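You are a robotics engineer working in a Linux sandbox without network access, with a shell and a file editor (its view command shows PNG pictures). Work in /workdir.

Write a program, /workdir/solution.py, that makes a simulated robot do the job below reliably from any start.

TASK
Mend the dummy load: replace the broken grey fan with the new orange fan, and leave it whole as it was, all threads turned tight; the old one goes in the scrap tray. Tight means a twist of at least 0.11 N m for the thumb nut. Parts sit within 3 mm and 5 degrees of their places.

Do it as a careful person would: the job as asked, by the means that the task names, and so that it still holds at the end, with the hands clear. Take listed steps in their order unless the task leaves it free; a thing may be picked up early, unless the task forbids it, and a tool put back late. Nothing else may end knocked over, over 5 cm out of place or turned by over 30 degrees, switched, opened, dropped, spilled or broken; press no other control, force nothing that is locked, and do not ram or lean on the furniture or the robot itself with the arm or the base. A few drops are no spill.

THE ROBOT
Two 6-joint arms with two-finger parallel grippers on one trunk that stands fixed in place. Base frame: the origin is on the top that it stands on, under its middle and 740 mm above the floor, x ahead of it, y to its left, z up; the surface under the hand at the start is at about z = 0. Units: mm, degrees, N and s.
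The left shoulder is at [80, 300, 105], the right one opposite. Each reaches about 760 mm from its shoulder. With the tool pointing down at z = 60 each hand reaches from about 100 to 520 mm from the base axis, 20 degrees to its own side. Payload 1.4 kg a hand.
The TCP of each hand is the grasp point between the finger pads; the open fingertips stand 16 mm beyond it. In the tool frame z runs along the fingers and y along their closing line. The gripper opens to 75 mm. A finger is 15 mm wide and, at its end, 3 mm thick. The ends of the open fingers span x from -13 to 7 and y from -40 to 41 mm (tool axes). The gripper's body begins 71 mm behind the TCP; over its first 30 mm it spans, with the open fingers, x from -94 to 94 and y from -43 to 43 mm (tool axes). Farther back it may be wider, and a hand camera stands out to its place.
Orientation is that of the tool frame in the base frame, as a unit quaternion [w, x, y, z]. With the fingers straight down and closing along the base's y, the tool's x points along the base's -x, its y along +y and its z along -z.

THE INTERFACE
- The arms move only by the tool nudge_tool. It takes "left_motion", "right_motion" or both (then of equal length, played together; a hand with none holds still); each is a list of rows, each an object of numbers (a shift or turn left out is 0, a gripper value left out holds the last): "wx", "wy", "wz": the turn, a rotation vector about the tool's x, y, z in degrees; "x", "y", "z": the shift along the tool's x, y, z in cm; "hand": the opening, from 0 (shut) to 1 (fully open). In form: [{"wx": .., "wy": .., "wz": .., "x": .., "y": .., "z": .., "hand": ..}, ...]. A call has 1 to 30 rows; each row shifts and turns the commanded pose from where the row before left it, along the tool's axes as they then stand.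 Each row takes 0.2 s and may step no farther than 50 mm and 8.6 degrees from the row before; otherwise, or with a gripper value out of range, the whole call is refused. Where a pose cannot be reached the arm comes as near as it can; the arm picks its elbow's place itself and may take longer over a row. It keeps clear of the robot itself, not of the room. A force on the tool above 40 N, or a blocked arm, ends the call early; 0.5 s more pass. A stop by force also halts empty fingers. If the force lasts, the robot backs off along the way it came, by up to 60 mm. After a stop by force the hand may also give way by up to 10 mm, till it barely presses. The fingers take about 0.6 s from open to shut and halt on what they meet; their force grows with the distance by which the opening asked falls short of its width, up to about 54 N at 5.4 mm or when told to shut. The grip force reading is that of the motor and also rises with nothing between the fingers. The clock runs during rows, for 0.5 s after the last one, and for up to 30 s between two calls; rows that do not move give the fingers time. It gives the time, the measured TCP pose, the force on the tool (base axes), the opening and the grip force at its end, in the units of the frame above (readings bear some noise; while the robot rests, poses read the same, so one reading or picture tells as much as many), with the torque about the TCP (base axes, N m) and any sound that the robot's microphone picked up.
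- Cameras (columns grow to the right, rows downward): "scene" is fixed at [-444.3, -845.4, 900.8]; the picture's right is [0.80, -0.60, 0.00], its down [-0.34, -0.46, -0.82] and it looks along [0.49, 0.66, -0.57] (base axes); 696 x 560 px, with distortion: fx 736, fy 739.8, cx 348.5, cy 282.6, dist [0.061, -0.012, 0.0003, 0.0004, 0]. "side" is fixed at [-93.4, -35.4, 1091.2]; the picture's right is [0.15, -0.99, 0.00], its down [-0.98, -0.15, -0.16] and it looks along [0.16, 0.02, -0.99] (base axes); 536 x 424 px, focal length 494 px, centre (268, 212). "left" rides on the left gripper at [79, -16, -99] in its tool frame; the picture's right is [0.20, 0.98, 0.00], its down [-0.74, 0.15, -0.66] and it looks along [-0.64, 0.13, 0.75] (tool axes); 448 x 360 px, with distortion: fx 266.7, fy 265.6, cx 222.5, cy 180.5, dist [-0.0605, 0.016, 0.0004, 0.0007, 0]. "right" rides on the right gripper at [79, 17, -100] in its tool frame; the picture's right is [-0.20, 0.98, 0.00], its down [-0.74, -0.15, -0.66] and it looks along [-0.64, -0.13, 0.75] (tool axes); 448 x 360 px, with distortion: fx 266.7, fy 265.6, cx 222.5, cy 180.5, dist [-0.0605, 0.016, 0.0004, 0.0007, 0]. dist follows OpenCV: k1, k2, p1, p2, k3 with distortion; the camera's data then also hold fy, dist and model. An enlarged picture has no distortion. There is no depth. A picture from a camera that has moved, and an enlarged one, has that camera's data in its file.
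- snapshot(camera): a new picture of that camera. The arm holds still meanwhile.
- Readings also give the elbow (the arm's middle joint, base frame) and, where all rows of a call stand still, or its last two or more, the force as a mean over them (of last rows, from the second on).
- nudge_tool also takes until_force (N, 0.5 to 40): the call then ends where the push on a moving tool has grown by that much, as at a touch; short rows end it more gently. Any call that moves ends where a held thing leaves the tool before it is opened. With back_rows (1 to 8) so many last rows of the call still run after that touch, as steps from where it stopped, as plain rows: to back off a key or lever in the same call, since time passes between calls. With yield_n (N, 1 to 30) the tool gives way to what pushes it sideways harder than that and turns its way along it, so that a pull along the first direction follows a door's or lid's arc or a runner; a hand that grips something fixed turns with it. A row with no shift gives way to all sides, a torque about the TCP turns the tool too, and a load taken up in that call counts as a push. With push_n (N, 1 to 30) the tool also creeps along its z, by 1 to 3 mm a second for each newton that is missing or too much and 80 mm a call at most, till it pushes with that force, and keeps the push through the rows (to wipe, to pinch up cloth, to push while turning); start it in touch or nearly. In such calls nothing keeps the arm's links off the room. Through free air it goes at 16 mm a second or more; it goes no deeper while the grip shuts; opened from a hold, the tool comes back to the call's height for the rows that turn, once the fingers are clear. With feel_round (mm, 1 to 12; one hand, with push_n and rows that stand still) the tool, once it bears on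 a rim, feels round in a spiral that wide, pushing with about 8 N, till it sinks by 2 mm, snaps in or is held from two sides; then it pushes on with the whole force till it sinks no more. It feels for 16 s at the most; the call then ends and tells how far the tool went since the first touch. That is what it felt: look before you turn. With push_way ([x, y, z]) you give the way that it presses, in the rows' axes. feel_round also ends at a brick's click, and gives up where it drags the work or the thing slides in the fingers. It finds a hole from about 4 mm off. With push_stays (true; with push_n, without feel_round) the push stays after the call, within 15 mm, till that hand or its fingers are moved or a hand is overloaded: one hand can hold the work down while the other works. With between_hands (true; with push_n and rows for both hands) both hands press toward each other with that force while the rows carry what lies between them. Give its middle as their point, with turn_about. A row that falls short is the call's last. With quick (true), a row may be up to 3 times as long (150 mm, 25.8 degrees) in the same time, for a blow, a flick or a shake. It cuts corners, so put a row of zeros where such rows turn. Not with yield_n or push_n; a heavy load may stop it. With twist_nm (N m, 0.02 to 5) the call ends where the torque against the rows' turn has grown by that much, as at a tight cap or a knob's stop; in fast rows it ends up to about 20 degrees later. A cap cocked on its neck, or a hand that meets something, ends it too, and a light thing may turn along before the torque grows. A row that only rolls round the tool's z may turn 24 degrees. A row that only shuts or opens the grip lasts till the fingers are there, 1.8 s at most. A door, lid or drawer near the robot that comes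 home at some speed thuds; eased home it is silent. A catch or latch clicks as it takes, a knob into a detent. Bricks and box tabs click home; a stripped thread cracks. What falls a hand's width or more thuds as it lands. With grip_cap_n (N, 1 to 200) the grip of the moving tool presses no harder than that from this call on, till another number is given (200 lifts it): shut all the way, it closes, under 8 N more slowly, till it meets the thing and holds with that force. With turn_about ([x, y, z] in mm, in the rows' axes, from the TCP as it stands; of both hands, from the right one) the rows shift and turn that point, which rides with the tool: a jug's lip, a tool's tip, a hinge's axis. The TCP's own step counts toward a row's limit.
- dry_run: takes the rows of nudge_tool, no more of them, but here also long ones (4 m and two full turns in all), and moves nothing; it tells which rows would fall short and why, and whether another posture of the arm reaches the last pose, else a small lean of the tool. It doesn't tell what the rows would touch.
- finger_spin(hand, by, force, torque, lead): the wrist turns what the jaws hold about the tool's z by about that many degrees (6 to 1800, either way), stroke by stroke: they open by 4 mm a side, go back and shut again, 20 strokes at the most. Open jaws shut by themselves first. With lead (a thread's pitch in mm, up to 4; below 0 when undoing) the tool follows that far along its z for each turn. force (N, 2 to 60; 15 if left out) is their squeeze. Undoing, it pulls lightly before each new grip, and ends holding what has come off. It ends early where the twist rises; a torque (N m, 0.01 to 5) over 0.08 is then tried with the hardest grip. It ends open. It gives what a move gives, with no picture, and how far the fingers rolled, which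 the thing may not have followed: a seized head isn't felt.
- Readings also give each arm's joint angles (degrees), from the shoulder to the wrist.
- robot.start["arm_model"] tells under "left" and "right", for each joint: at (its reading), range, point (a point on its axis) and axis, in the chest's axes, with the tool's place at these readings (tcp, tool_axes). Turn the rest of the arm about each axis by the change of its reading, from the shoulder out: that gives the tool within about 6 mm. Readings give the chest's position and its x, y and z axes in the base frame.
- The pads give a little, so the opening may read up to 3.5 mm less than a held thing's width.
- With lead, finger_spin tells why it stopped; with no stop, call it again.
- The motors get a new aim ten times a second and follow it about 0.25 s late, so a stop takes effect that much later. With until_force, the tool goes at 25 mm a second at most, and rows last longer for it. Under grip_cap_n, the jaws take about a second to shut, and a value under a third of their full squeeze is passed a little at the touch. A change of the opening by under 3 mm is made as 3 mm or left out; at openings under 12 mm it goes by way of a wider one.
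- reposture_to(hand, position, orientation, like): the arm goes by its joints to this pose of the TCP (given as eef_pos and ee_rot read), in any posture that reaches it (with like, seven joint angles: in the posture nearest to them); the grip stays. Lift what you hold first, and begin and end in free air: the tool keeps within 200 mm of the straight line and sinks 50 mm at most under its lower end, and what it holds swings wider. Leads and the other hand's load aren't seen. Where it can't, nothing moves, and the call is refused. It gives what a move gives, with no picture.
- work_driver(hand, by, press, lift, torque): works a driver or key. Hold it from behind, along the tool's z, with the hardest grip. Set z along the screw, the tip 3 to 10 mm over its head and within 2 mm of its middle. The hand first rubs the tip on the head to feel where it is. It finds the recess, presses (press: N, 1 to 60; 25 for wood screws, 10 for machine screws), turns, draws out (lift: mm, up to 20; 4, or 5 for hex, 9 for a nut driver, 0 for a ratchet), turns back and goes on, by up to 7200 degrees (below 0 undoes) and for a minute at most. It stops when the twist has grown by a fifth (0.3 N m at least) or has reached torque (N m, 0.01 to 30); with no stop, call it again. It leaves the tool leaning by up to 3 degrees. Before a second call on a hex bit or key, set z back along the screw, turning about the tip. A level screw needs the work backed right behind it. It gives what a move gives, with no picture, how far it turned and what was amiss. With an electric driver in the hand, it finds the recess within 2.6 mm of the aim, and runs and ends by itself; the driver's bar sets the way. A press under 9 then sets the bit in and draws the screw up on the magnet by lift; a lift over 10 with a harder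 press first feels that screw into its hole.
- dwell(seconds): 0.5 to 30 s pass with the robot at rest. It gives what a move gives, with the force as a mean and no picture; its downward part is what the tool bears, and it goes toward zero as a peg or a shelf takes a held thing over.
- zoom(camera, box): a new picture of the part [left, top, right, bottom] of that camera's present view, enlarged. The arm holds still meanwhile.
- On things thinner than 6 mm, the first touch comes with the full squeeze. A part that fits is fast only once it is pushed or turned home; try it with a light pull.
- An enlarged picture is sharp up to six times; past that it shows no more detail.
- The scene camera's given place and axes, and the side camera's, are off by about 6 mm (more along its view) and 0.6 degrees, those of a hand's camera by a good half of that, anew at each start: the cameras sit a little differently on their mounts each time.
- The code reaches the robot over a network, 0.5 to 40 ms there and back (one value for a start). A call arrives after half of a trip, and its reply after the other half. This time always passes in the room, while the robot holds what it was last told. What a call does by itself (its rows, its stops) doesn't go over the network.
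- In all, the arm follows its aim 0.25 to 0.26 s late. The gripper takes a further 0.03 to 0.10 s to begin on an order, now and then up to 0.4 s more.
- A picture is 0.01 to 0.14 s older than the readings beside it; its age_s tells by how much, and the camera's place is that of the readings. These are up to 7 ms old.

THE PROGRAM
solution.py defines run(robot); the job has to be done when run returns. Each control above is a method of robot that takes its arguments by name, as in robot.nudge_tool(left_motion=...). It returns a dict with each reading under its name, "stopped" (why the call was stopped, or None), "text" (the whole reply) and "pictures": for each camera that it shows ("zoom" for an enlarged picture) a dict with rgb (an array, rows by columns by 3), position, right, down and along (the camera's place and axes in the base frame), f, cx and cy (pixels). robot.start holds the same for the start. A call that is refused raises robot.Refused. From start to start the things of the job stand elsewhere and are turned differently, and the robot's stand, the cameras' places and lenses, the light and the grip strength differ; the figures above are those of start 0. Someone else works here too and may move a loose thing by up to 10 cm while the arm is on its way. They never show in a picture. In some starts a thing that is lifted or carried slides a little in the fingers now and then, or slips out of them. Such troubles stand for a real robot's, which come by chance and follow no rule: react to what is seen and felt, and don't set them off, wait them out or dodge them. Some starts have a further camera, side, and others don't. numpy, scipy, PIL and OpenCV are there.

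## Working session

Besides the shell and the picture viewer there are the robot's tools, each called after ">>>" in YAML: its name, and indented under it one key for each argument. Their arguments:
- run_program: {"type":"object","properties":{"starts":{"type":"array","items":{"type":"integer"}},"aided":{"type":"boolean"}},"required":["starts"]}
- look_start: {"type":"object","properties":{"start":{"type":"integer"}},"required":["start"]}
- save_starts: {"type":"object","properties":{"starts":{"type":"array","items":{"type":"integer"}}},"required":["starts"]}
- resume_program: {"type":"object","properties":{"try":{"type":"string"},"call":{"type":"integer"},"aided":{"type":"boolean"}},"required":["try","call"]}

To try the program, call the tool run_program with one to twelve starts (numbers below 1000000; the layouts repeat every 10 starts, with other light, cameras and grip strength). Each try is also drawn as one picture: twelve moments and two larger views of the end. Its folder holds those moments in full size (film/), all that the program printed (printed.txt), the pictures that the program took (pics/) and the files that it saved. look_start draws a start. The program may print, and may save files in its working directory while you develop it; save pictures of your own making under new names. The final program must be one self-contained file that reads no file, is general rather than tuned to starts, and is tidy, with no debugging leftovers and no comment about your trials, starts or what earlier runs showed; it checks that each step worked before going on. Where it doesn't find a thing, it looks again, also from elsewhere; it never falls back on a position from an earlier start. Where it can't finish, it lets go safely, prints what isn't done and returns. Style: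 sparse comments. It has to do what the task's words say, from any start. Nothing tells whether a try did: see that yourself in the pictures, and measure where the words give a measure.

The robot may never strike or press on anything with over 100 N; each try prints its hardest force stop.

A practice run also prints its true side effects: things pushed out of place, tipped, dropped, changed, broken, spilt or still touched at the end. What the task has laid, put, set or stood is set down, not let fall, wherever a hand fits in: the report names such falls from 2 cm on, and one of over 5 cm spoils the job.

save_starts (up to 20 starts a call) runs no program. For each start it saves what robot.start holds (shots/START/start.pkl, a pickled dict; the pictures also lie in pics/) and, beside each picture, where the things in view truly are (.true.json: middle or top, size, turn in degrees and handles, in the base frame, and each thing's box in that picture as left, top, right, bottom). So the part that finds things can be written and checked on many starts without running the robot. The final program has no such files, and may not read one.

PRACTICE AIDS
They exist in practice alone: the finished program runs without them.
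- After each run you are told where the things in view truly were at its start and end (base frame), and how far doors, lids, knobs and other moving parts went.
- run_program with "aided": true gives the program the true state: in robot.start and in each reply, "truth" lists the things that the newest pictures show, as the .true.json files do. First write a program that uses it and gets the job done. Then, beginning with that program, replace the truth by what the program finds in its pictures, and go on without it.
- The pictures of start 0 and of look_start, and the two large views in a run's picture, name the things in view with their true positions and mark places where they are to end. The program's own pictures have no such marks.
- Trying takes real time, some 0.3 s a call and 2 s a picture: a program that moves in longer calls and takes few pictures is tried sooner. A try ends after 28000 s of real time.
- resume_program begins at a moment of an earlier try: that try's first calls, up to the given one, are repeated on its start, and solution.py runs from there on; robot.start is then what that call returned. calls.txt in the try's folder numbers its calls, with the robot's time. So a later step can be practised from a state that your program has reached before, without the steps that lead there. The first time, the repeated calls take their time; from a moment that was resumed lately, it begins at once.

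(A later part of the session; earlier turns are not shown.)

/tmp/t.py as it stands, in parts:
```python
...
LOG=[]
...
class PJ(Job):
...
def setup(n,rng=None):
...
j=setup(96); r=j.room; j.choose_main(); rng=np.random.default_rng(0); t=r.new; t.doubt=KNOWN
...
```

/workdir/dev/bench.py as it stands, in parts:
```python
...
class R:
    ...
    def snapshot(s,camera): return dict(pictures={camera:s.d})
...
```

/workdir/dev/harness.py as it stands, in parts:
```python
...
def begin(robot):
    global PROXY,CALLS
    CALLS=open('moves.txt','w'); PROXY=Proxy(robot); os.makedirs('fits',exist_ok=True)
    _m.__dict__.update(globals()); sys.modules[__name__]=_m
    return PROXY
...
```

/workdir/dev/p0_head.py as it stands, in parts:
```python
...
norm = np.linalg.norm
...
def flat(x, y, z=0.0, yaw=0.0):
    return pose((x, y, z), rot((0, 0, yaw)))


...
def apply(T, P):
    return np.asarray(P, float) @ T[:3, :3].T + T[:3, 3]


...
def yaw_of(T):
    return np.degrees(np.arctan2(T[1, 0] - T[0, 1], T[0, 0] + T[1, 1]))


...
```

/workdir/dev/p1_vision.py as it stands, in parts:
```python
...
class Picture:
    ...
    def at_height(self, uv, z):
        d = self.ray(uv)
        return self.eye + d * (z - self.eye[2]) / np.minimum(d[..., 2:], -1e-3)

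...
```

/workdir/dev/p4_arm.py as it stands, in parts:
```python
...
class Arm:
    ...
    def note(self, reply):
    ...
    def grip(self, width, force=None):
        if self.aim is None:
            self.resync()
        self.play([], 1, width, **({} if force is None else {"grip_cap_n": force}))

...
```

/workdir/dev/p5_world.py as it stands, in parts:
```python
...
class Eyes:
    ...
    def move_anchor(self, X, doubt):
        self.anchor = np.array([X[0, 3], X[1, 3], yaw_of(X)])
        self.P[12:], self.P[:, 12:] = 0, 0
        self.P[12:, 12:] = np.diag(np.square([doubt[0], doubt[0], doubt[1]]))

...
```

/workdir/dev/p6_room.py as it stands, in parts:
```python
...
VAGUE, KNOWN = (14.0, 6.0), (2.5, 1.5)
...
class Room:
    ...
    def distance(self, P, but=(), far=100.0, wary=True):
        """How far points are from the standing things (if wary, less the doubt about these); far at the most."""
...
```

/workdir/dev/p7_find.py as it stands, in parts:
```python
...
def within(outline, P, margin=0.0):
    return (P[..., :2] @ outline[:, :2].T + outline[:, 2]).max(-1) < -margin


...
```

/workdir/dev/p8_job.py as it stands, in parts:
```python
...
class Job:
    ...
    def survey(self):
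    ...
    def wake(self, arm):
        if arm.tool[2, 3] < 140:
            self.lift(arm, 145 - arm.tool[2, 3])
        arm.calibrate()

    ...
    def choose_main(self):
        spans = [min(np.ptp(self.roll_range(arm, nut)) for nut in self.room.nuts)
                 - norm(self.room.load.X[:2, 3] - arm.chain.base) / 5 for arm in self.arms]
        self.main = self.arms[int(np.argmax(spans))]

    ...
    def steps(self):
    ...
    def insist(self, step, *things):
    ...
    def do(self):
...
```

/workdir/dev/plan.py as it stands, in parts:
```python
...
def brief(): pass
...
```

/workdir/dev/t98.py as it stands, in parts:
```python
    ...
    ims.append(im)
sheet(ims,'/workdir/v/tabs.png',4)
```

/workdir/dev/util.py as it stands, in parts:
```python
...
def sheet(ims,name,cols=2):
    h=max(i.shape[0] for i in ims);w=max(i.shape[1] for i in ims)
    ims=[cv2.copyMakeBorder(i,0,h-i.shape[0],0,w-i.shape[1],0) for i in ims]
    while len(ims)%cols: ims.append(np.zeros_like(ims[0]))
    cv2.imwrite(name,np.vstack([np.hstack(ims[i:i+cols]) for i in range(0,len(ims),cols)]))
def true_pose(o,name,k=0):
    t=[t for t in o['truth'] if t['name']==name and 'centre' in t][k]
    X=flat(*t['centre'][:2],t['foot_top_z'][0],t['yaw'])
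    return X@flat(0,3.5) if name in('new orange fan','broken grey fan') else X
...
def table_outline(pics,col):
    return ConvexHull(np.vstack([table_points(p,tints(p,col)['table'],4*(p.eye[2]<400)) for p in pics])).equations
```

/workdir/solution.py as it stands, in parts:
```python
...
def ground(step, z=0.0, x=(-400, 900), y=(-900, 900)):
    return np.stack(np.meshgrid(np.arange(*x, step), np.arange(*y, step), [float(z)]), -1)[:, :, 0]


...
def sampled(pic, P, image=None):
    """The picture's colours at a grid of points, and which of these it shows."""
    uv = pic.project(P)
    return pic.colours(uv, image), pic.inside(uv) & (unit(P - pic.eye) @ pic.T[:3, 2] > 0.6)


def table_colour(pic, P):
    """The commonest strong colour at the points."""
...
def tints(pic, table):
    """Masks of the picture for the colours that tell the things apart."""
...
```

```bash
cd /workdir; cat > dev/t96c.py <<'EOF'
def case2(n,seed):
    LOG.clear(); rng=np.random.default_rng(seed*100+n); j=setup(n); r=j.room; j.choose_main()
    try:
        for k,(name,f,thing) in enumerate(j.steps()[1:]):
            if k==4:
                LOG.clear(); t=r.new; base=min((a.chain.base for a in j.arms),key=lambda b:norm(b-t.X[:2,3]))
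                for i in range(9999):
                    b,d=np.radians(rng.uniform(-100,100)),rng.uniform(80,125); X=flat(*(base+d*np.array([np.cos(b),np.sin(b)])),0,rng.uniform(0,360))
                    if seed==0 and n==96: X=flat(156,-279,0,21)
                    P=apply(X,np.array(list(itertools.product(*np.linspace(t.lattice[0],t.lattice[-1],8).T))))
                    if r.distance(P,[t],wary=False).min()>0 and within(r.table,P).all(): break
                else: return
                t.X=X; t.doubt=VAGUE; LOG.append(f'<{X[:2,3].round()} y{yaw_of(X):.0f} r{d:.0f}>')
            j.insist(f,thing)
            if k==4: break
    except Trouble as e: LOG.append(f'FAIL {name}: {e}')
    print(n,seed,' '.join(l for i,l in enumerate(LOG) if i==0 or l!=LOG[i-1]),flush=True)
PJ.look=lambda s,arm,thing,_l=Job.look:_l(s,arm,thing)
for seed in map(int,sys.argv[1:]):
    for n in (96,98,0,1,2,3,4,5,7,9): case2(n,seed)
EOF
cat dev/planlib.py dev/t96c.py > /tmp/t.py; (dev/mk /tmp/t.py 0 1 > /tmp/o1.txt &  ADVERSE=-2.5 dev/mk /tmp/t.py 0 2 > /tmp/o2.txt; wait); cut -c1-260 /tmp/o1.txt /tmp/o2.txt
```

```text
96 0 <[ 156. -279.] y21 r113> (c5) @256,-208 !Lost('the orange fan is not where it was r:orangf54
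98 0 <[161. 331.] y147 r106> rest:r267,-419 @197,26 !Lost('the orange fan is not where it was r:orangf166 rest:l267,419
0 0 <[ 165. -259.] y-164 r113> (c4) @246,-104 !Lost('the orange fan is not where it was l:orangf164 rest:r267,-419
1 0 <[ 182. -295.] y52 r123> r:orang/f17 !NoWay('the arm finds no free way') r:orang/^f2 !NoWay('the arm finds no free way') r:orang/f17 !NoWay('the arm finds no free way') r:orang/^f2 !NoWay('the arm finds no free way') r:orangf-2 (o18) (c5) @217,-58 l:orangf
2 0 <[150. 355.] y54 r105> (c5) @286,224 !Lost('the orange fan is not where it was l:orangf36
3 0 <[147. 294.] y-96 r87> !Lost('the orange fan lies where no hand  FAIL fit the orange fan: the orange fan lies where no hand gets at it
4 0 <[179. 318.] y172 r121> !NoWay('the arm finds no free way') rest:l300,300 (o22) (c-37) (c-36) @279,-168 !Lost('the orange fan is not where it was r:orangf76 @140,37 l:orangf73 rest:r237,-268 (o24) (o46)
5 0 <[180. 272.] y-37 r124> (o26) (c5) (o17) @244,180 !Lost('the orange fan is not where it was l:orangf47 (o20)
7 0 <[169. 351.] y-81 r120> @166,99 !Lost('the orange fan is not where it was l:orangf68 (o18) (o22)
9 0 <[ 159. -322.] y23 r102> !NoWay('the arm finds no free way') (o48) (c4) (o34) @273,-104 !Lost('the orange fan is not where it was l:orangf122 rest:r296,-341
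96 1 <[ 162. -261.] y-72 r110> @259,-246 !Lost('the orange fan is not where it was r:orangf68
98 1 <[172. 328.] y-36 r115> l:orang/f9 rest:r267,-419 !NoWay('the arm finds no free way') @197,26 !Lost('the orange fan is not where it was r:orang^f165 rest:l267,419
0 1 <[ 156. -254.] y-144 r106> rest:r215,-390 (c5) (c4) @306,475 !Lost('the orange fan is not where it was l:orang^f146
1 1 <[ 154. -275.] y128 r98> rest:r285,-382 !NoWay('the arm finds no free way') (c2) @254,-165 !Lost('the orange fan is not where it was r:orangf90
2 1 <[144. 228.] y167 r111> l:orang/^f5 !NoWay('the arm finds no free way') (c8) @276,228 !Lost('the orange fan is not where it was l:orangf55
3 1 <[159. 278.] y-94 r102> (c5) (c4) @206,177 !Lost('the orange fan is not where it was l:orangf37 (o74) (o64)
4 1 <[156. 295.] y96 r96> !Lost('the orange fan lies where no hand  FAIL fit the orange fan: the orange fan lies where no hand gets at it
5 1 <[170. 358.] y35 r125> (c7) (o42) (c4) @233,160 !Lost('the orange fan is not where it was l:orangf33 (o37)
7 1 <[148. 350.] y-179 r101> !Lost('the orange fan lies where no hand  FAIL fit the orange fan: the orange fan lies where no hand gets at it
9 1 <[ 176. -282.] y-90 r118> @273,-102 !Lost('the orange fan is not where it was l:orangf122 rest:r296,-341 (c5)
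96 0 <[ 156. -279.] y21 r113> (c5) @256,-208 !Lost('the orange fan is not where it was r:orangf54
98 0 <[161. 331.] y147 r106> rest:r267,-419 @197,26 !Lost('the orange fan is not where it was r:orangf166 rest:l267,419
0 0 <[ 165. -259.] y-164 r113> (c4) @246,-104 !Lost('the orange fan is not where it was l:orangf164 rest:r267,-419
1 0 <[ 182. -295.] y52 r123> r:orang/f17 !NoWay('the arm finds no free way') r:orang/^f2 !NoWay('the arm finds no free way') r:orang/f17 (c8) @238,-57 l:orangf138 rest:r285,-382
2 0 <[150. 355.] y54 r105> (c7) @286,224 !Lost('the orange fan is not where it was l:orangf36
3 0 <[147. 294.] y-96 r87> !Lost('the orange fan lies where no hand  FAIL fit the orange fan: the orange fan lies where no hand gets at it
4 0 <[179. 318.] y172 r121> !NoWay('the arm finds no free way') rest:l300,300 (o22) (c-37) (c-36) @279,-168 !Lost('the orange fan is not where it was r:orangf76 (c7) @140,17 l:orangf92 rest:r237,-268 (o25) (o47)
5 0 <[180. 272.] y-37 r124> (o25) (c6) (o28) (c6) @207,158 !Lost('the orange fan is not where it was l:orangf49 (o47) (o44)
7 0 <[169. 351.] y-81 r120> @162,113 !Lost('the orange fan is not where it was l:orangf60 (o38) (o43)
9 0 <[ 159. -322.] y23 r102> !NoWay('the arm finds no free way') (o68) (o53) @274,-105 !Lost('the orange fan is not where it was l:orang^f164 rest:r299,-300
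96 2 <[ 146. -244.] y99 r102> @259,-246 !Lost('the orange fan is not where it was r:orangf68
98 2 <[168. 307.] y164 r108> rest:r267,-419 (c2) @325,345 !Lost('the orange fan is not where it was l:orangf103 @140,42 r:orangf129 rest:l267,419
0 2 <[ 156. -246.] y11 r110> (c6) @240,-107 !Lost('the orange fan is not where it was l:orangf165 rest:r267,-419
1 2 <[ 165. -265.] y-173 r111> (c6) @246,-144 !Lost('the orange fan is not where it was r:orangf53 @218,-82 l:orangf165 rest:r285,-382
2 2 <[175. 326.] y76 r118> (c7) @293,242 !Lost('the orange fan is not where it was l:orangf77
3 2 <[151. 340.] y-103 r100> !Lost('the orange fan lies where no hand  FAIL fit the orange fan: the orange fan lies where no hand gets at it
4 2 <[176. 315.] y-137 r117> l:orang/^f13 !NoWay('the arm finds no free way') @186,137 !Lost('the orange fan is not where it was l:orangf49 (o50) (o55)
5 2 <[177. 280.] y-36 r119> !NoWay('the arm finds no free way') (o22) @215,146 !Lost('the orange fan is not where it was l:orangf59 (o44) (o46)
7 2 <[172. 330.] y173 r117> !NoWay('the arm finds no free way') (o69) (o50) (c4) @165,114 !Lost('the orange fan is not where it was l:orangf64 (o28) (o20)
9 2 <[ 161. -360.] y-20 r118> (c1) @260,-87 !Lost('the orange fan is not where it was l:orangf165 rest:r299,-300
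```

```bash
cd /workdir; cat > dev/x17.py <<'EOF'
def run(robot):
    W=time.time(); now=robot.start; robot=begin(robot)
    robot.start=pickle.load(open('/workdir/shots/96/start.pkl','rb'))
    j=Job(robot); r=j.room; Job.seek,seek=(lambda *a:None),Job.seek; j.survey(); Job.seek=seek
    for a in j.arms: a.note(now); a.aim=None
    for cam in('scene','side'):
        tr=robot.snapshot(camera=cam)['truth']
    print(brief())
    r.load.X=true_pose(tr,'dummy load'); j.eyes.move_anchor(r.load.X,VAGUE); j.choose_main()
    r.tray.X=true_pose(tr,'scrap tray'); r.old.X=true_pose(tr,'broken grey fan'); r.new.X=flat(243,-321,0,0)
    r.guard.X=flat(*GUARD,0,0)
    for k,n in enumerate(r.nuts):
        t=[t for t in tr if t['name']=='thumb nut'][k]; n.X=flat(*t['centre'][:2],0,0); print(t)
    for t in r.parts: t.seat=None
    for a in j.arms: a.grip(75); j.wake(a)
    steps=Job.steps; Job.steps=lambda s:steps(s)[5:]
    j.do(); print(brief()); print(f'wall {time.time()-W:.0f} cpu {time.process_time():.0f}')
EOF
python3 - <<'EOF'
import json,glob
print(sorted(glob.glob('/workdir/runs/046_start96/**/*.json',recursive=True))[-2:], glob.glob('/workdir/runs/046_start96/film/*json'))
EOF
cat > /tmp/t.py <<'EOF'
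d=json.load(open('/workdir/runs/046_start96/pics/327_scene.json')); d['rgb']=cv2.imread('/workdir/runs/046_start96/pics/327_scene.png')[...,::-1]
print(Picture(d).at_height((463,211),5))
EOF
dev/mk /tmp/t.py
```

```text
['/workdir/runs/046_start96/pics/328_side.json', '/workdir/runs/046_start96/pics/329_zoom.json'] []
[ 266.98 -478.08    5.  ]
```

```bash
cd /workdir; sed -i 's/flat(\*GUARD,0,0)/flat(275,-470,0,0)/' dev/x17.py; dev/build dev/x17.py
```

```text
(no output)
```

>>> resume_program:
  try: "046_start96"
  call: 293
  aided: true

```text
start 96: the program ran to its end; ended at 1368 s after 639 calls; force stops 0; side effects: none; picture: runs/050_start96/film.png
truly, at the start (base frame, mm): dummy load middle [170.0, -21.0, 41.0], turned -119.0 degrees; new orange fan middle [243.0, -321.0, 13.0], turned 28.0 degrees; white fan guard middle [170.0, -21.0, 81.0], turned -119.0 degrees; thumb nut middle [160.0, 13.0, 88.0], turned -119.0 degrees; thumb nut middle [179.0, -55.0, 88.0], turned -119.0 degrees; broken grey fan middle [167.0, -20.0, 61.0], turned -119.0 degrees; scrap tray top [256.0, 260.0, 4.0], turned -82.0 degrees; scrap tray middle [256.0, 260.0, 14.0], turned -82.0 degrees; fan leaflet middle [454.0, -116.0, 133.0], turned -92.0 degrees
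truly, at the end (base frame, mm): dummy load middle [169.0, -21.0, 41.0], turned -119.0 degrees; new orange fan middle [166.0, -20.0, 61.0], turned -119.0 degrees; white fan guard middle [169.0, -21.0, 80.0], turned 61.0 degrees; thumb nut middle [179.0, -55.0, 88.0], turned -148.0 degrees; thumb nut middle [160.0, 13.0, 88.0], turned -178.0 degrees; broken grey fan middle [250.0, 258.0, 17.0], turned -52.0 degrees; scrap tray top [256.0, 260.0, 4.0], turned -82.0 degrees; scrap tray middle [256.0, 260.0, 14.0], turned -82.0 degrees; fan leaflet middle [454.0, -116.0, 133.0], turned -92.0 degrees
dum[170,-21,41]y-119t0 ora[156,-279,13]y21t0 fan[276,-455,8]y150t0 thu[236,110,10]y-161t90 thu[232,-130,12]y24t180 gre[250,258,17]y-52t0 scr[256,260,14]y-82t0
{'name': 'thumb nut', 'centre': [236.0, 110.0, 10.0], 'size': [21.0, 21.0, 24.0], 'yaw': -161.0, 'tilt': 90, 'foot_top_z': [-5.0, 25.0]}
{'name': 'thumb nut', 'centre': [232.0, -130.0, 12.0], 'size': [21.0, 21.0, 24.0], 'yaw': 24.0, 'tilt': 180, 'foot_top_z': [0.0, 24.0]}
#12 TROUBLE Lost('the orange fan is not where it was')
#36 TROUBLE Lost('the orange fan is not where it was')
[0 #78 t=636] #81 TROUBLE Lost('the guard is not where it was')
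[1 #124 t=693] #126 TROUBLE Lost('the thumb nut is not where it was')
#211 TROUBLE Lost('the thumb nut is not where it was')
   #284 nudge_tool {} w=0.0 stopped in row 6 (right hand): the held thing left the tool; the commanded pose is now the measured one
#284 TROUBLE Lost('the thumb nut is not where it was')
#410 tight [ 0.12  0.01  0.58 -0.08  0.24  0.11]
[2 #410 t=1070] #412 TROUBLE Lost('the thumb nut is not where it was')
#635 tight [-0.08 -0.35  1.13 -0.05  0.24  0.08]
[3 #635 t=1357] Done: the orange fan is in, the guard and the nuts are back on, the grey fan is in the tray.
dum[169,-21,41]y-119t0 ora[166,-20,61]y-119t0 fan[169,-21,80]y61t0 thu[179,-55,88]y-148t0 thu[160,13,88]y-178t0 gre[250,258,17]y-52t0 scr[256,260,14]y-82t0
wall 1189 cpu 74
```

View /workdir/runs/050_start96/film.png

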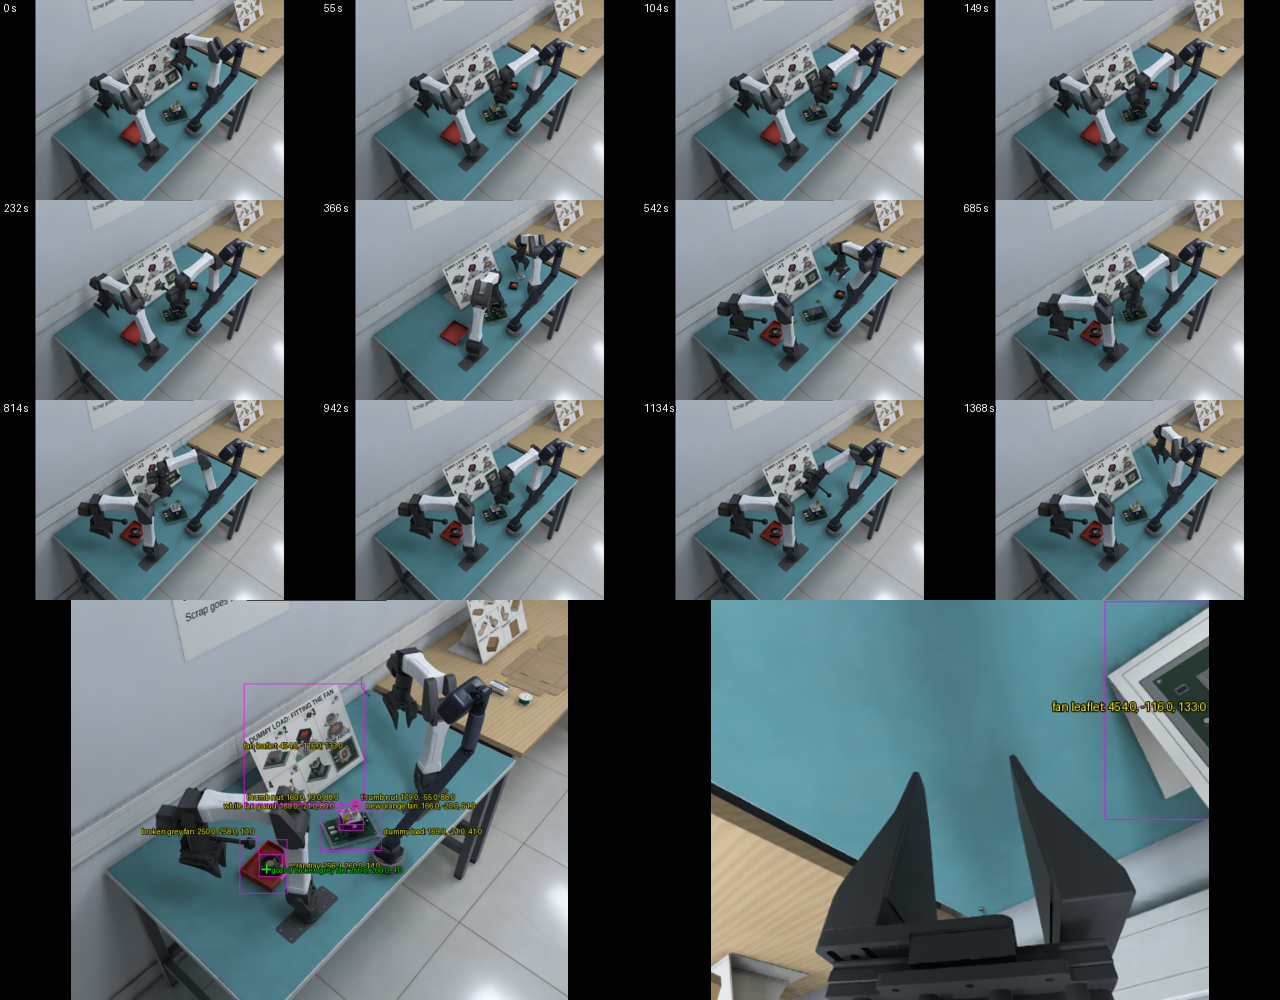

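```bash
cd /workdir; grep -n "^#\(1[2-9]\|2[0-9]\|3[0-9]\) " runs/050_start96/moves.txt | cut -c1-230
```

```text
30:#13 t=542.0 nudge_tool right rows=4 {} p=[242.3, -317.2, 95.7] q=[-18.6, -17.5, 0.0, 126.0, 71.4, 89.9, 71.6] F=[0.1, -0.3, -2.2] M=[0.0, -0.06, 0.02] w=74.9 g=0.1 {}
36:#18 t=559.3 nudge_tool right rows=30 {} p=[164.3, -274.7, 61.8] q=[18.5, 15.1, 0.0, 123.4, 81.9, 92.4, -2.8] F=[0.1, -0.8, 0.9] M=[0.01, 0.0, -0.07] w=74.9 g=0.1 {}
37:#19 t=560.0 nudge_tool right rows=1 {} p=[164.2, -274.8, 61.8] q=[18.5, 15.1, 0.0, 123.4, 81.9, 92.4, -2.9] F=[0.5, -0.4, 0.3] M=[-0.01, 0.07, -0.03] w=74.9 g=0.0 {}
47:#21 t=562.1 nudge_tool right rows=3 {} p=[163.0, -278.8, 50.5] q=[19.0, 17.9, 0.0, 124.6, 79.7, 93.7, -3.7] F=[1.4, 0.5, 0.5] M=[0.01, 0.06, -0.06] w=74.9 g=0.1 {}
50:#23 t=563.5 nudge_tool right rows=2 {} p=[166.3, -279.5, 49.1] q=[18.5, 18.6, 0.0, 123.9, 79.7, 93.8, -4.0] F=[-1.9, -0.3, -0.3] M=[0.04, 0.04, -0.05] w=74.9 g=0.1 {}
51:#24 t=564.8 nudge_tool right rows=4 {} p=[161.6, -279.6, 26.3] q=[18.8, 21.5, 0.0, 126.7, 74.1, 93.8, -3.3] F=[0.2, 0.2, 1.5] M=[0.03, 0.04, -0.03] w=74.9 g=0.0 {}
54:#26 t=565.9 nudge_tool right rows=2 {} p=[165.3, -279.0, 25.3] q=[18.5, 22.0, 0.0, 126.0, 74.1, 93.8, -3.3] F=[-2.3, -0.2, 1.7] M=[0.01, 0.1, 0.0] w=74.9 g=0.0 {}
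57:#28 t=567.2 nudge_tool right rows=1 {'grip_cap_n': 30} p=[165.5, -279.4, 25.3] q=[18.4, 22.0, 0.0, 125.9, 74.1, 93.9, -3.3] F=[-2.1, 0.2, 1.4] M=[0.11, -0.08, 0.07] w=66.6 g=29.4 {}
58:#29 t=569.3 nudge_tool right rows=8 {} p=[168.2, -277.5, 62.2] q=[18.5, 15.8, 0.0, 122.6, 82.3, 93.7, -3.2] F=[0.4, -0.3, -1.5] M=[0.01, -0.07, 0.06] w=66.6 g=29.0 {}
59:#30 t=577.0 nudge_tool right rows=28 {} p=[249.8, -209.9, 57.5] q=[-14.2, -2.5, 0.0, 139.6, 57.0, 52.8, 72.0] F=[-2.1, -0.1, -0.8] M=[-0.07, 0.02, 0.03] w=66.6 g=29.6 {}
60:#31 t=578.4 nudge_tool right rows=4 {} p=[249.2, -208.8, 30.7] q=[-13.9, 2.1, 0.0, 142.9, 49.4, 52.7, 72.5] F=[0.2, -0.4, 0.1] M=[-0.04, 0.05, 0.01] w=66.6 g=29.4 {}
61:#32 t=579.7 nudge_tool right rows=4 {} p=[247.8, -208.4, 19.3] q=[-13.9, 4.1, 0.0, 144.3, 46.0, 52.7, 71.7] F=[-0.7, 0.1, 0.9] M=[-0.07, 0.06, -0.02] w=66.6 g=29.6 {}
62:#33 t=580.6 nudge_tool right rows=2 {} p=[250.6, -209.6, 18.5] q=[-14.2, 4.4, 0.0, 144.2, 45.3, 52.5, 72.1] F=[-2.2, 1.0, 1.8] M=[-0.2, -0.05, -0.06] w=66.6 g=28.8 {}
63:#34 t=581.5 nudge_tool right rows=2 {} p=[250.4, -208.4, 18.5] q=[-14.0, 4.5, 0.0, 144.3, 45.2, 52.3, 72.1] F=[-3.5, -1.5, 9.8] M=[-1.1, -0.45, -0.44] w=66.6 g=28.5 {}
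64:#35 t=582.3 reposture_to right rows=0 {} p=[249.9, -208.6, 18.9] q=[-14.1, 4.4, 0.0, 144.2, 45.4, 52.3, 72.0] F=[-1.5, -0.1, 5.1] M=[-0.8, -0.33, -0.33] w=66.6 g=29.1 {}
65:#36 t=584.0 nudge_tool right rows=1 {} p=[248.2, -208.3, 20.2] q=[-14.1, 4.3, 0.0, 144.2, 46.2, 52.3, 72.1] F=[0.0, -0.3, 1.5] M=[-0.27, -0.07, -0.18] w=74.9 g=0.0 {}
77:#37 t=585.4 nudge_tool right rows=4 {} p=[248.7, -208.3, 55.6] q=[-14.0, -2.2, 0.0, 140.3, 56.1, 52.3, 72.1] F=[0.1, -0.5, -1.7] M=[0.0, -0.05, 0.0] w=74.9 g=0.0 {}
```

```bash
cd /workdir; (timeout 280 dev/mk dev/plan.py 1 2 > /tmp/o1.txt 2>&1 & ADVERSE=-2.5 timeout 280 dev/mk dev/plan_mv.py nut 1 2 > /tmp/o2.txt 2>&1; wait); wc -l /tmp/o1.txt /tmp/o2.txt; grep -c FAIL /tmp/o1.txt /tmp/o2.txt; grep FAIL /tmp/o1.txt /tmp/o2.txt | cut -c1-300; head -4 /tmp/o1.txt | cut -c1-300; dev/final; awk 'length>120' solution.py | wc -l; grep -n "say(\|# dev\|brief\|checkpoint\|traceback" solution.py; python3 -m pyflakes solution.py 2>&1 | head; diff dev/final_046.py solution.py
```

```text
  20 /tmp/o1.txt
  20 /tmp/o2.txt
  40 total
/tmp/o1.txt:0
/tmp/o2.txt:0
1 0 4s - main=l [248, 232] (c6) @279,100 @279,240 l:guardf56 @139,560 l:grey f42 (c4) @208,401 l:orangf166 l:guardf75 l:thumbf111 (c8) s202 l:thumbf56 (c8) s167 rest:l267,419
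1 1 3s - main=l [240, 240] @240,159 @279,119 l:guardf109 @179,539 l:grey f121 (c4) @287,349 l:orangf166 (c5) l:guardf72 l:thumbf82 (c8) s189 l:thumbf127 (c8) s202 rest:l267,419
1 2 4s M main=r [240, 240] @339,-160 @339,-339 r:guardf118 @259,-419 l:grey f164 (c5) @285,179 r:orangf30 r:guardf67 r:thumbf112 (c8) s181 r:thumbf88 (c8) s202 rest:l267,419 rest:r267,-420
1 3 4s M main=r [248, 240] @239,-479 @239,-419 r:guardf81 @239,-159 r:grey f103 (c4) @419,-526 r:orang^f23 r:guardf74 r:thumbf60 (c8) s202 r:thumbf50 (c8) s195 rest:r267,-419
0
python3.13: No module named pyflakes
973a974,986
>     def any_holds(self):
>         """Tool poses that grip it somehow as it lies, each with its worth: deep in the middle is best."""
>         for yaw in yaw_of(self.X) + np.arange(0, 360, 10):
>             T = down(*apply(self.X, self.model.centre), yaw)
>             along, across, deep = apply(inv(T) @ self.X, self.model.points).T
>             if np.ptp(across) < self.opening - 6:
>                 sides = [side * across > np.max(side * across) - 1.5 for side in (1, -1)]
>                 top, middle = max(deep[s].min() for s in sides), (across.max() + across.min()) / 2
>                 ends = [end * max(min(np.max(end * along[s]) for s in sides) - 9, 0) for end in (1, -1)]
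>                 for shift, depth, lean in itertools.product({0, *ends}, (4, 10), range(-48, 49, 8)):
>                     pads = T @ pose((shift, middle, top + depth), rot((0, lean, 0)))
>                     yield pads @ pose((0, 0, -13)), depth / 8 - abs(shift) / 20
> 
1027a1041
>         self.corners = np.zeros((0, 2))
1029a1044,1048
>     def widen(self, points):
>         """Adds points to the table, whose outline is kept as half planes (a, b, c: a x + b y + c < 0)."""
>         hull = ConvexHull(np.vstack([self.corners, points]))
>         self.corners, self.table = hull.points[hull.vertices], hull.equations
> 
1117c1136
<         room = np.minimum(room, arm.folded(Q))
---
>         room = np.minimum(room, arm.folded(Q) + (MARGIN - self.margin) / 2)
1170c1189
<         free = within(self.table, grid, thing.radius + 30)
---
>         free = within(self.table, grid, thing.radius + 5 + self.margin)
1278,1287c1297,1302
< def table_outline(pics, table):
<     """The half planes (a, b, c: a x + b y + c < 0) that bound what the pictures show of the table."""
<     P = ground(10)
<     found = np.zeros(P.shape[:2], bool)
<     for pic in pics:
<         shown, seen = sampled(pic, P, tints(pic, table)["table"])
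<         found |= cv2.erode(np.uint8((shown > 0.5) & seen), np.ones((3, 3))) > 0
<     if found.sum() < 100:
<         raise Trouble("the table cannot be made out")
<     return ConvexHull(P[found][:, :2]).equations
---
> def table_points(pic, mask, doubt):
>     """Points where the picture surely shows the table, though its camera may be off by that many degrees."""
>     P, size = ground(10), 2 * int(pic.f[0] * np.radians(doubt)) + 1
>     shown, seen = sampled(pic, P, cv2.erode(mask, cv2.getStructuringElement(cv2.MORPH_ELLIPSE, (size, size))))
>     found = (shown > 0.5) & seen & (norm(P - pic.eye, axis=-1) < 2.8 * pic.eye[2])
>     return P[cv2.erode(np.uint8(found), np.ones((3, 3))) > 0][:, :2]
1403c1418,1419
<         room.table = table_outline([pics[camera] for camera in self.fixed], room.table_colour)
---
>         room.widen(np.vstack([table_points(pic, tints(pic, room.table_colour)["table"], 4 * (camera in self.hands))
>                               for camera, pic in pics.items()]))
1432a1449
>                 room.widen(table_points(pic, masks["table"], 4 * (camera in self.hands)))
1688a1706,1709
>         if room.make_do():
>             return self.parking(thing, arm)
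>         if arm is self.main and arm.held is not thing:
>             return self.parking(thing, room.other(arm))
1730,1738c1751,1753
<         room, tools = self.room, []
<         for yaw in range(0, 360, 10):
<             T = down(*apply(thing.X, thing.model.centre), yaw)
<             _, across, deep = apply(inv(T) @ thing.X, thing.model.points).T
<             touch = max(deep[side * across > np.max(side * across) - 1.5].min() for side in (1, -1))
<             if np.ptp(across) < thing.opening - 6:
<                 tools.append(T @ pose((0, (across.max() + across.min()) / 2, touch - 9)))
<         merits = [(merit, arm, T) for arm in self.arms if tools
<                   for merit, T in zip(room.merit(arm, np.array(tools), thing, 40), tools)]
---
>         room, holds = self.room, list(thing.any_holds())
>         merits = [(merit + worth, arm, T) for arm in self.arms if holds
>                   for merit, (T, worth) in zip(room.merit(arm, np.array([T for T, _ in holds]), thing, 40), holds)]
1744c1759
<             arm.grip(0, 20)
---
>             arm.grip(0, 30)
1793c1808,1810
<         table, seen = (a[:, 0] for a in sampled(pic, P[:, None], tints(pic, self.room.table_colour)["table"]))
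---
>         mask = tints(pic, self.room.table_colour)["table"]
>         self.room.widen(table_points(pic, mask, 4))
>         table, seen = (a[:, 0] for a in sampled(pic, P[:, None], mask))
```

```bash
cd /workdir; cp solution.py dev/final_051.py; cat > /tmp/t.py <<'EOF'
import os
def pic_at(f):
    d=json.load(open(f)); d['rgb']=cv2.imread(f[:-5]+'.png')[...,::-1]; return Picture(d)
ims=[]
for run in sorted(glob.glob('/workdir/runs/046_start*'))+sorted(glob.glob('/workdir/runs/040_start*'))[:8]:
    pics={c:pic_at(f'{run}/pics/000_{c}.json') for c in('scene','side','left','right')}
    colours=[table_colour(p,ground(8,0,(0,400),(-350,350))) for p in pics.values()]
    col=np.median([c for c in colours if c is not None],0)
    t0=table_outline(list(pics.values()),col)
    more=[pic_at(f) for f in sorted(glob.glob(run+'/pics/*.json')) if not f.endswith('zoom.json') and 'true' not in f]
    t1=table_outline(more,col)
    P=ground(4,0,(-350,950),(-1000,1000)).transpose(1,0,2)[::-1,::-1]
    im=np.zeros(P.shape,np.uint8)
    for c in('left','right','scene','side'):
        rgb,seen=sampled(pics[c],P); t=sampled(pics[c],P,tints(pics[c],col)['table'])[0]>.5
        m=seen&(t|(im.sum(-1)==0)); im[m]=np.uint8(np.clip(rgb[m],0,255))[...,::-1]
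    for tab,cc in((t0,(0,0,255)),(t1,(0,255,255))):
        w=within(tab,P); im[cv2.morphologyEx(np.uint8(w),cv2.MORPH_GRADIENT,np.ones((2,2)))>0]=cc
    cv2.putText(im,run[-4:]+' %d'%len(more),(5,20),0,.6,(255,255,255),2); ims.append(im)
sheet(ims,'/workdir/v/tabs.png',4)
EOF
dev/mk /tmp/t.py
```

```text
(no output)
```

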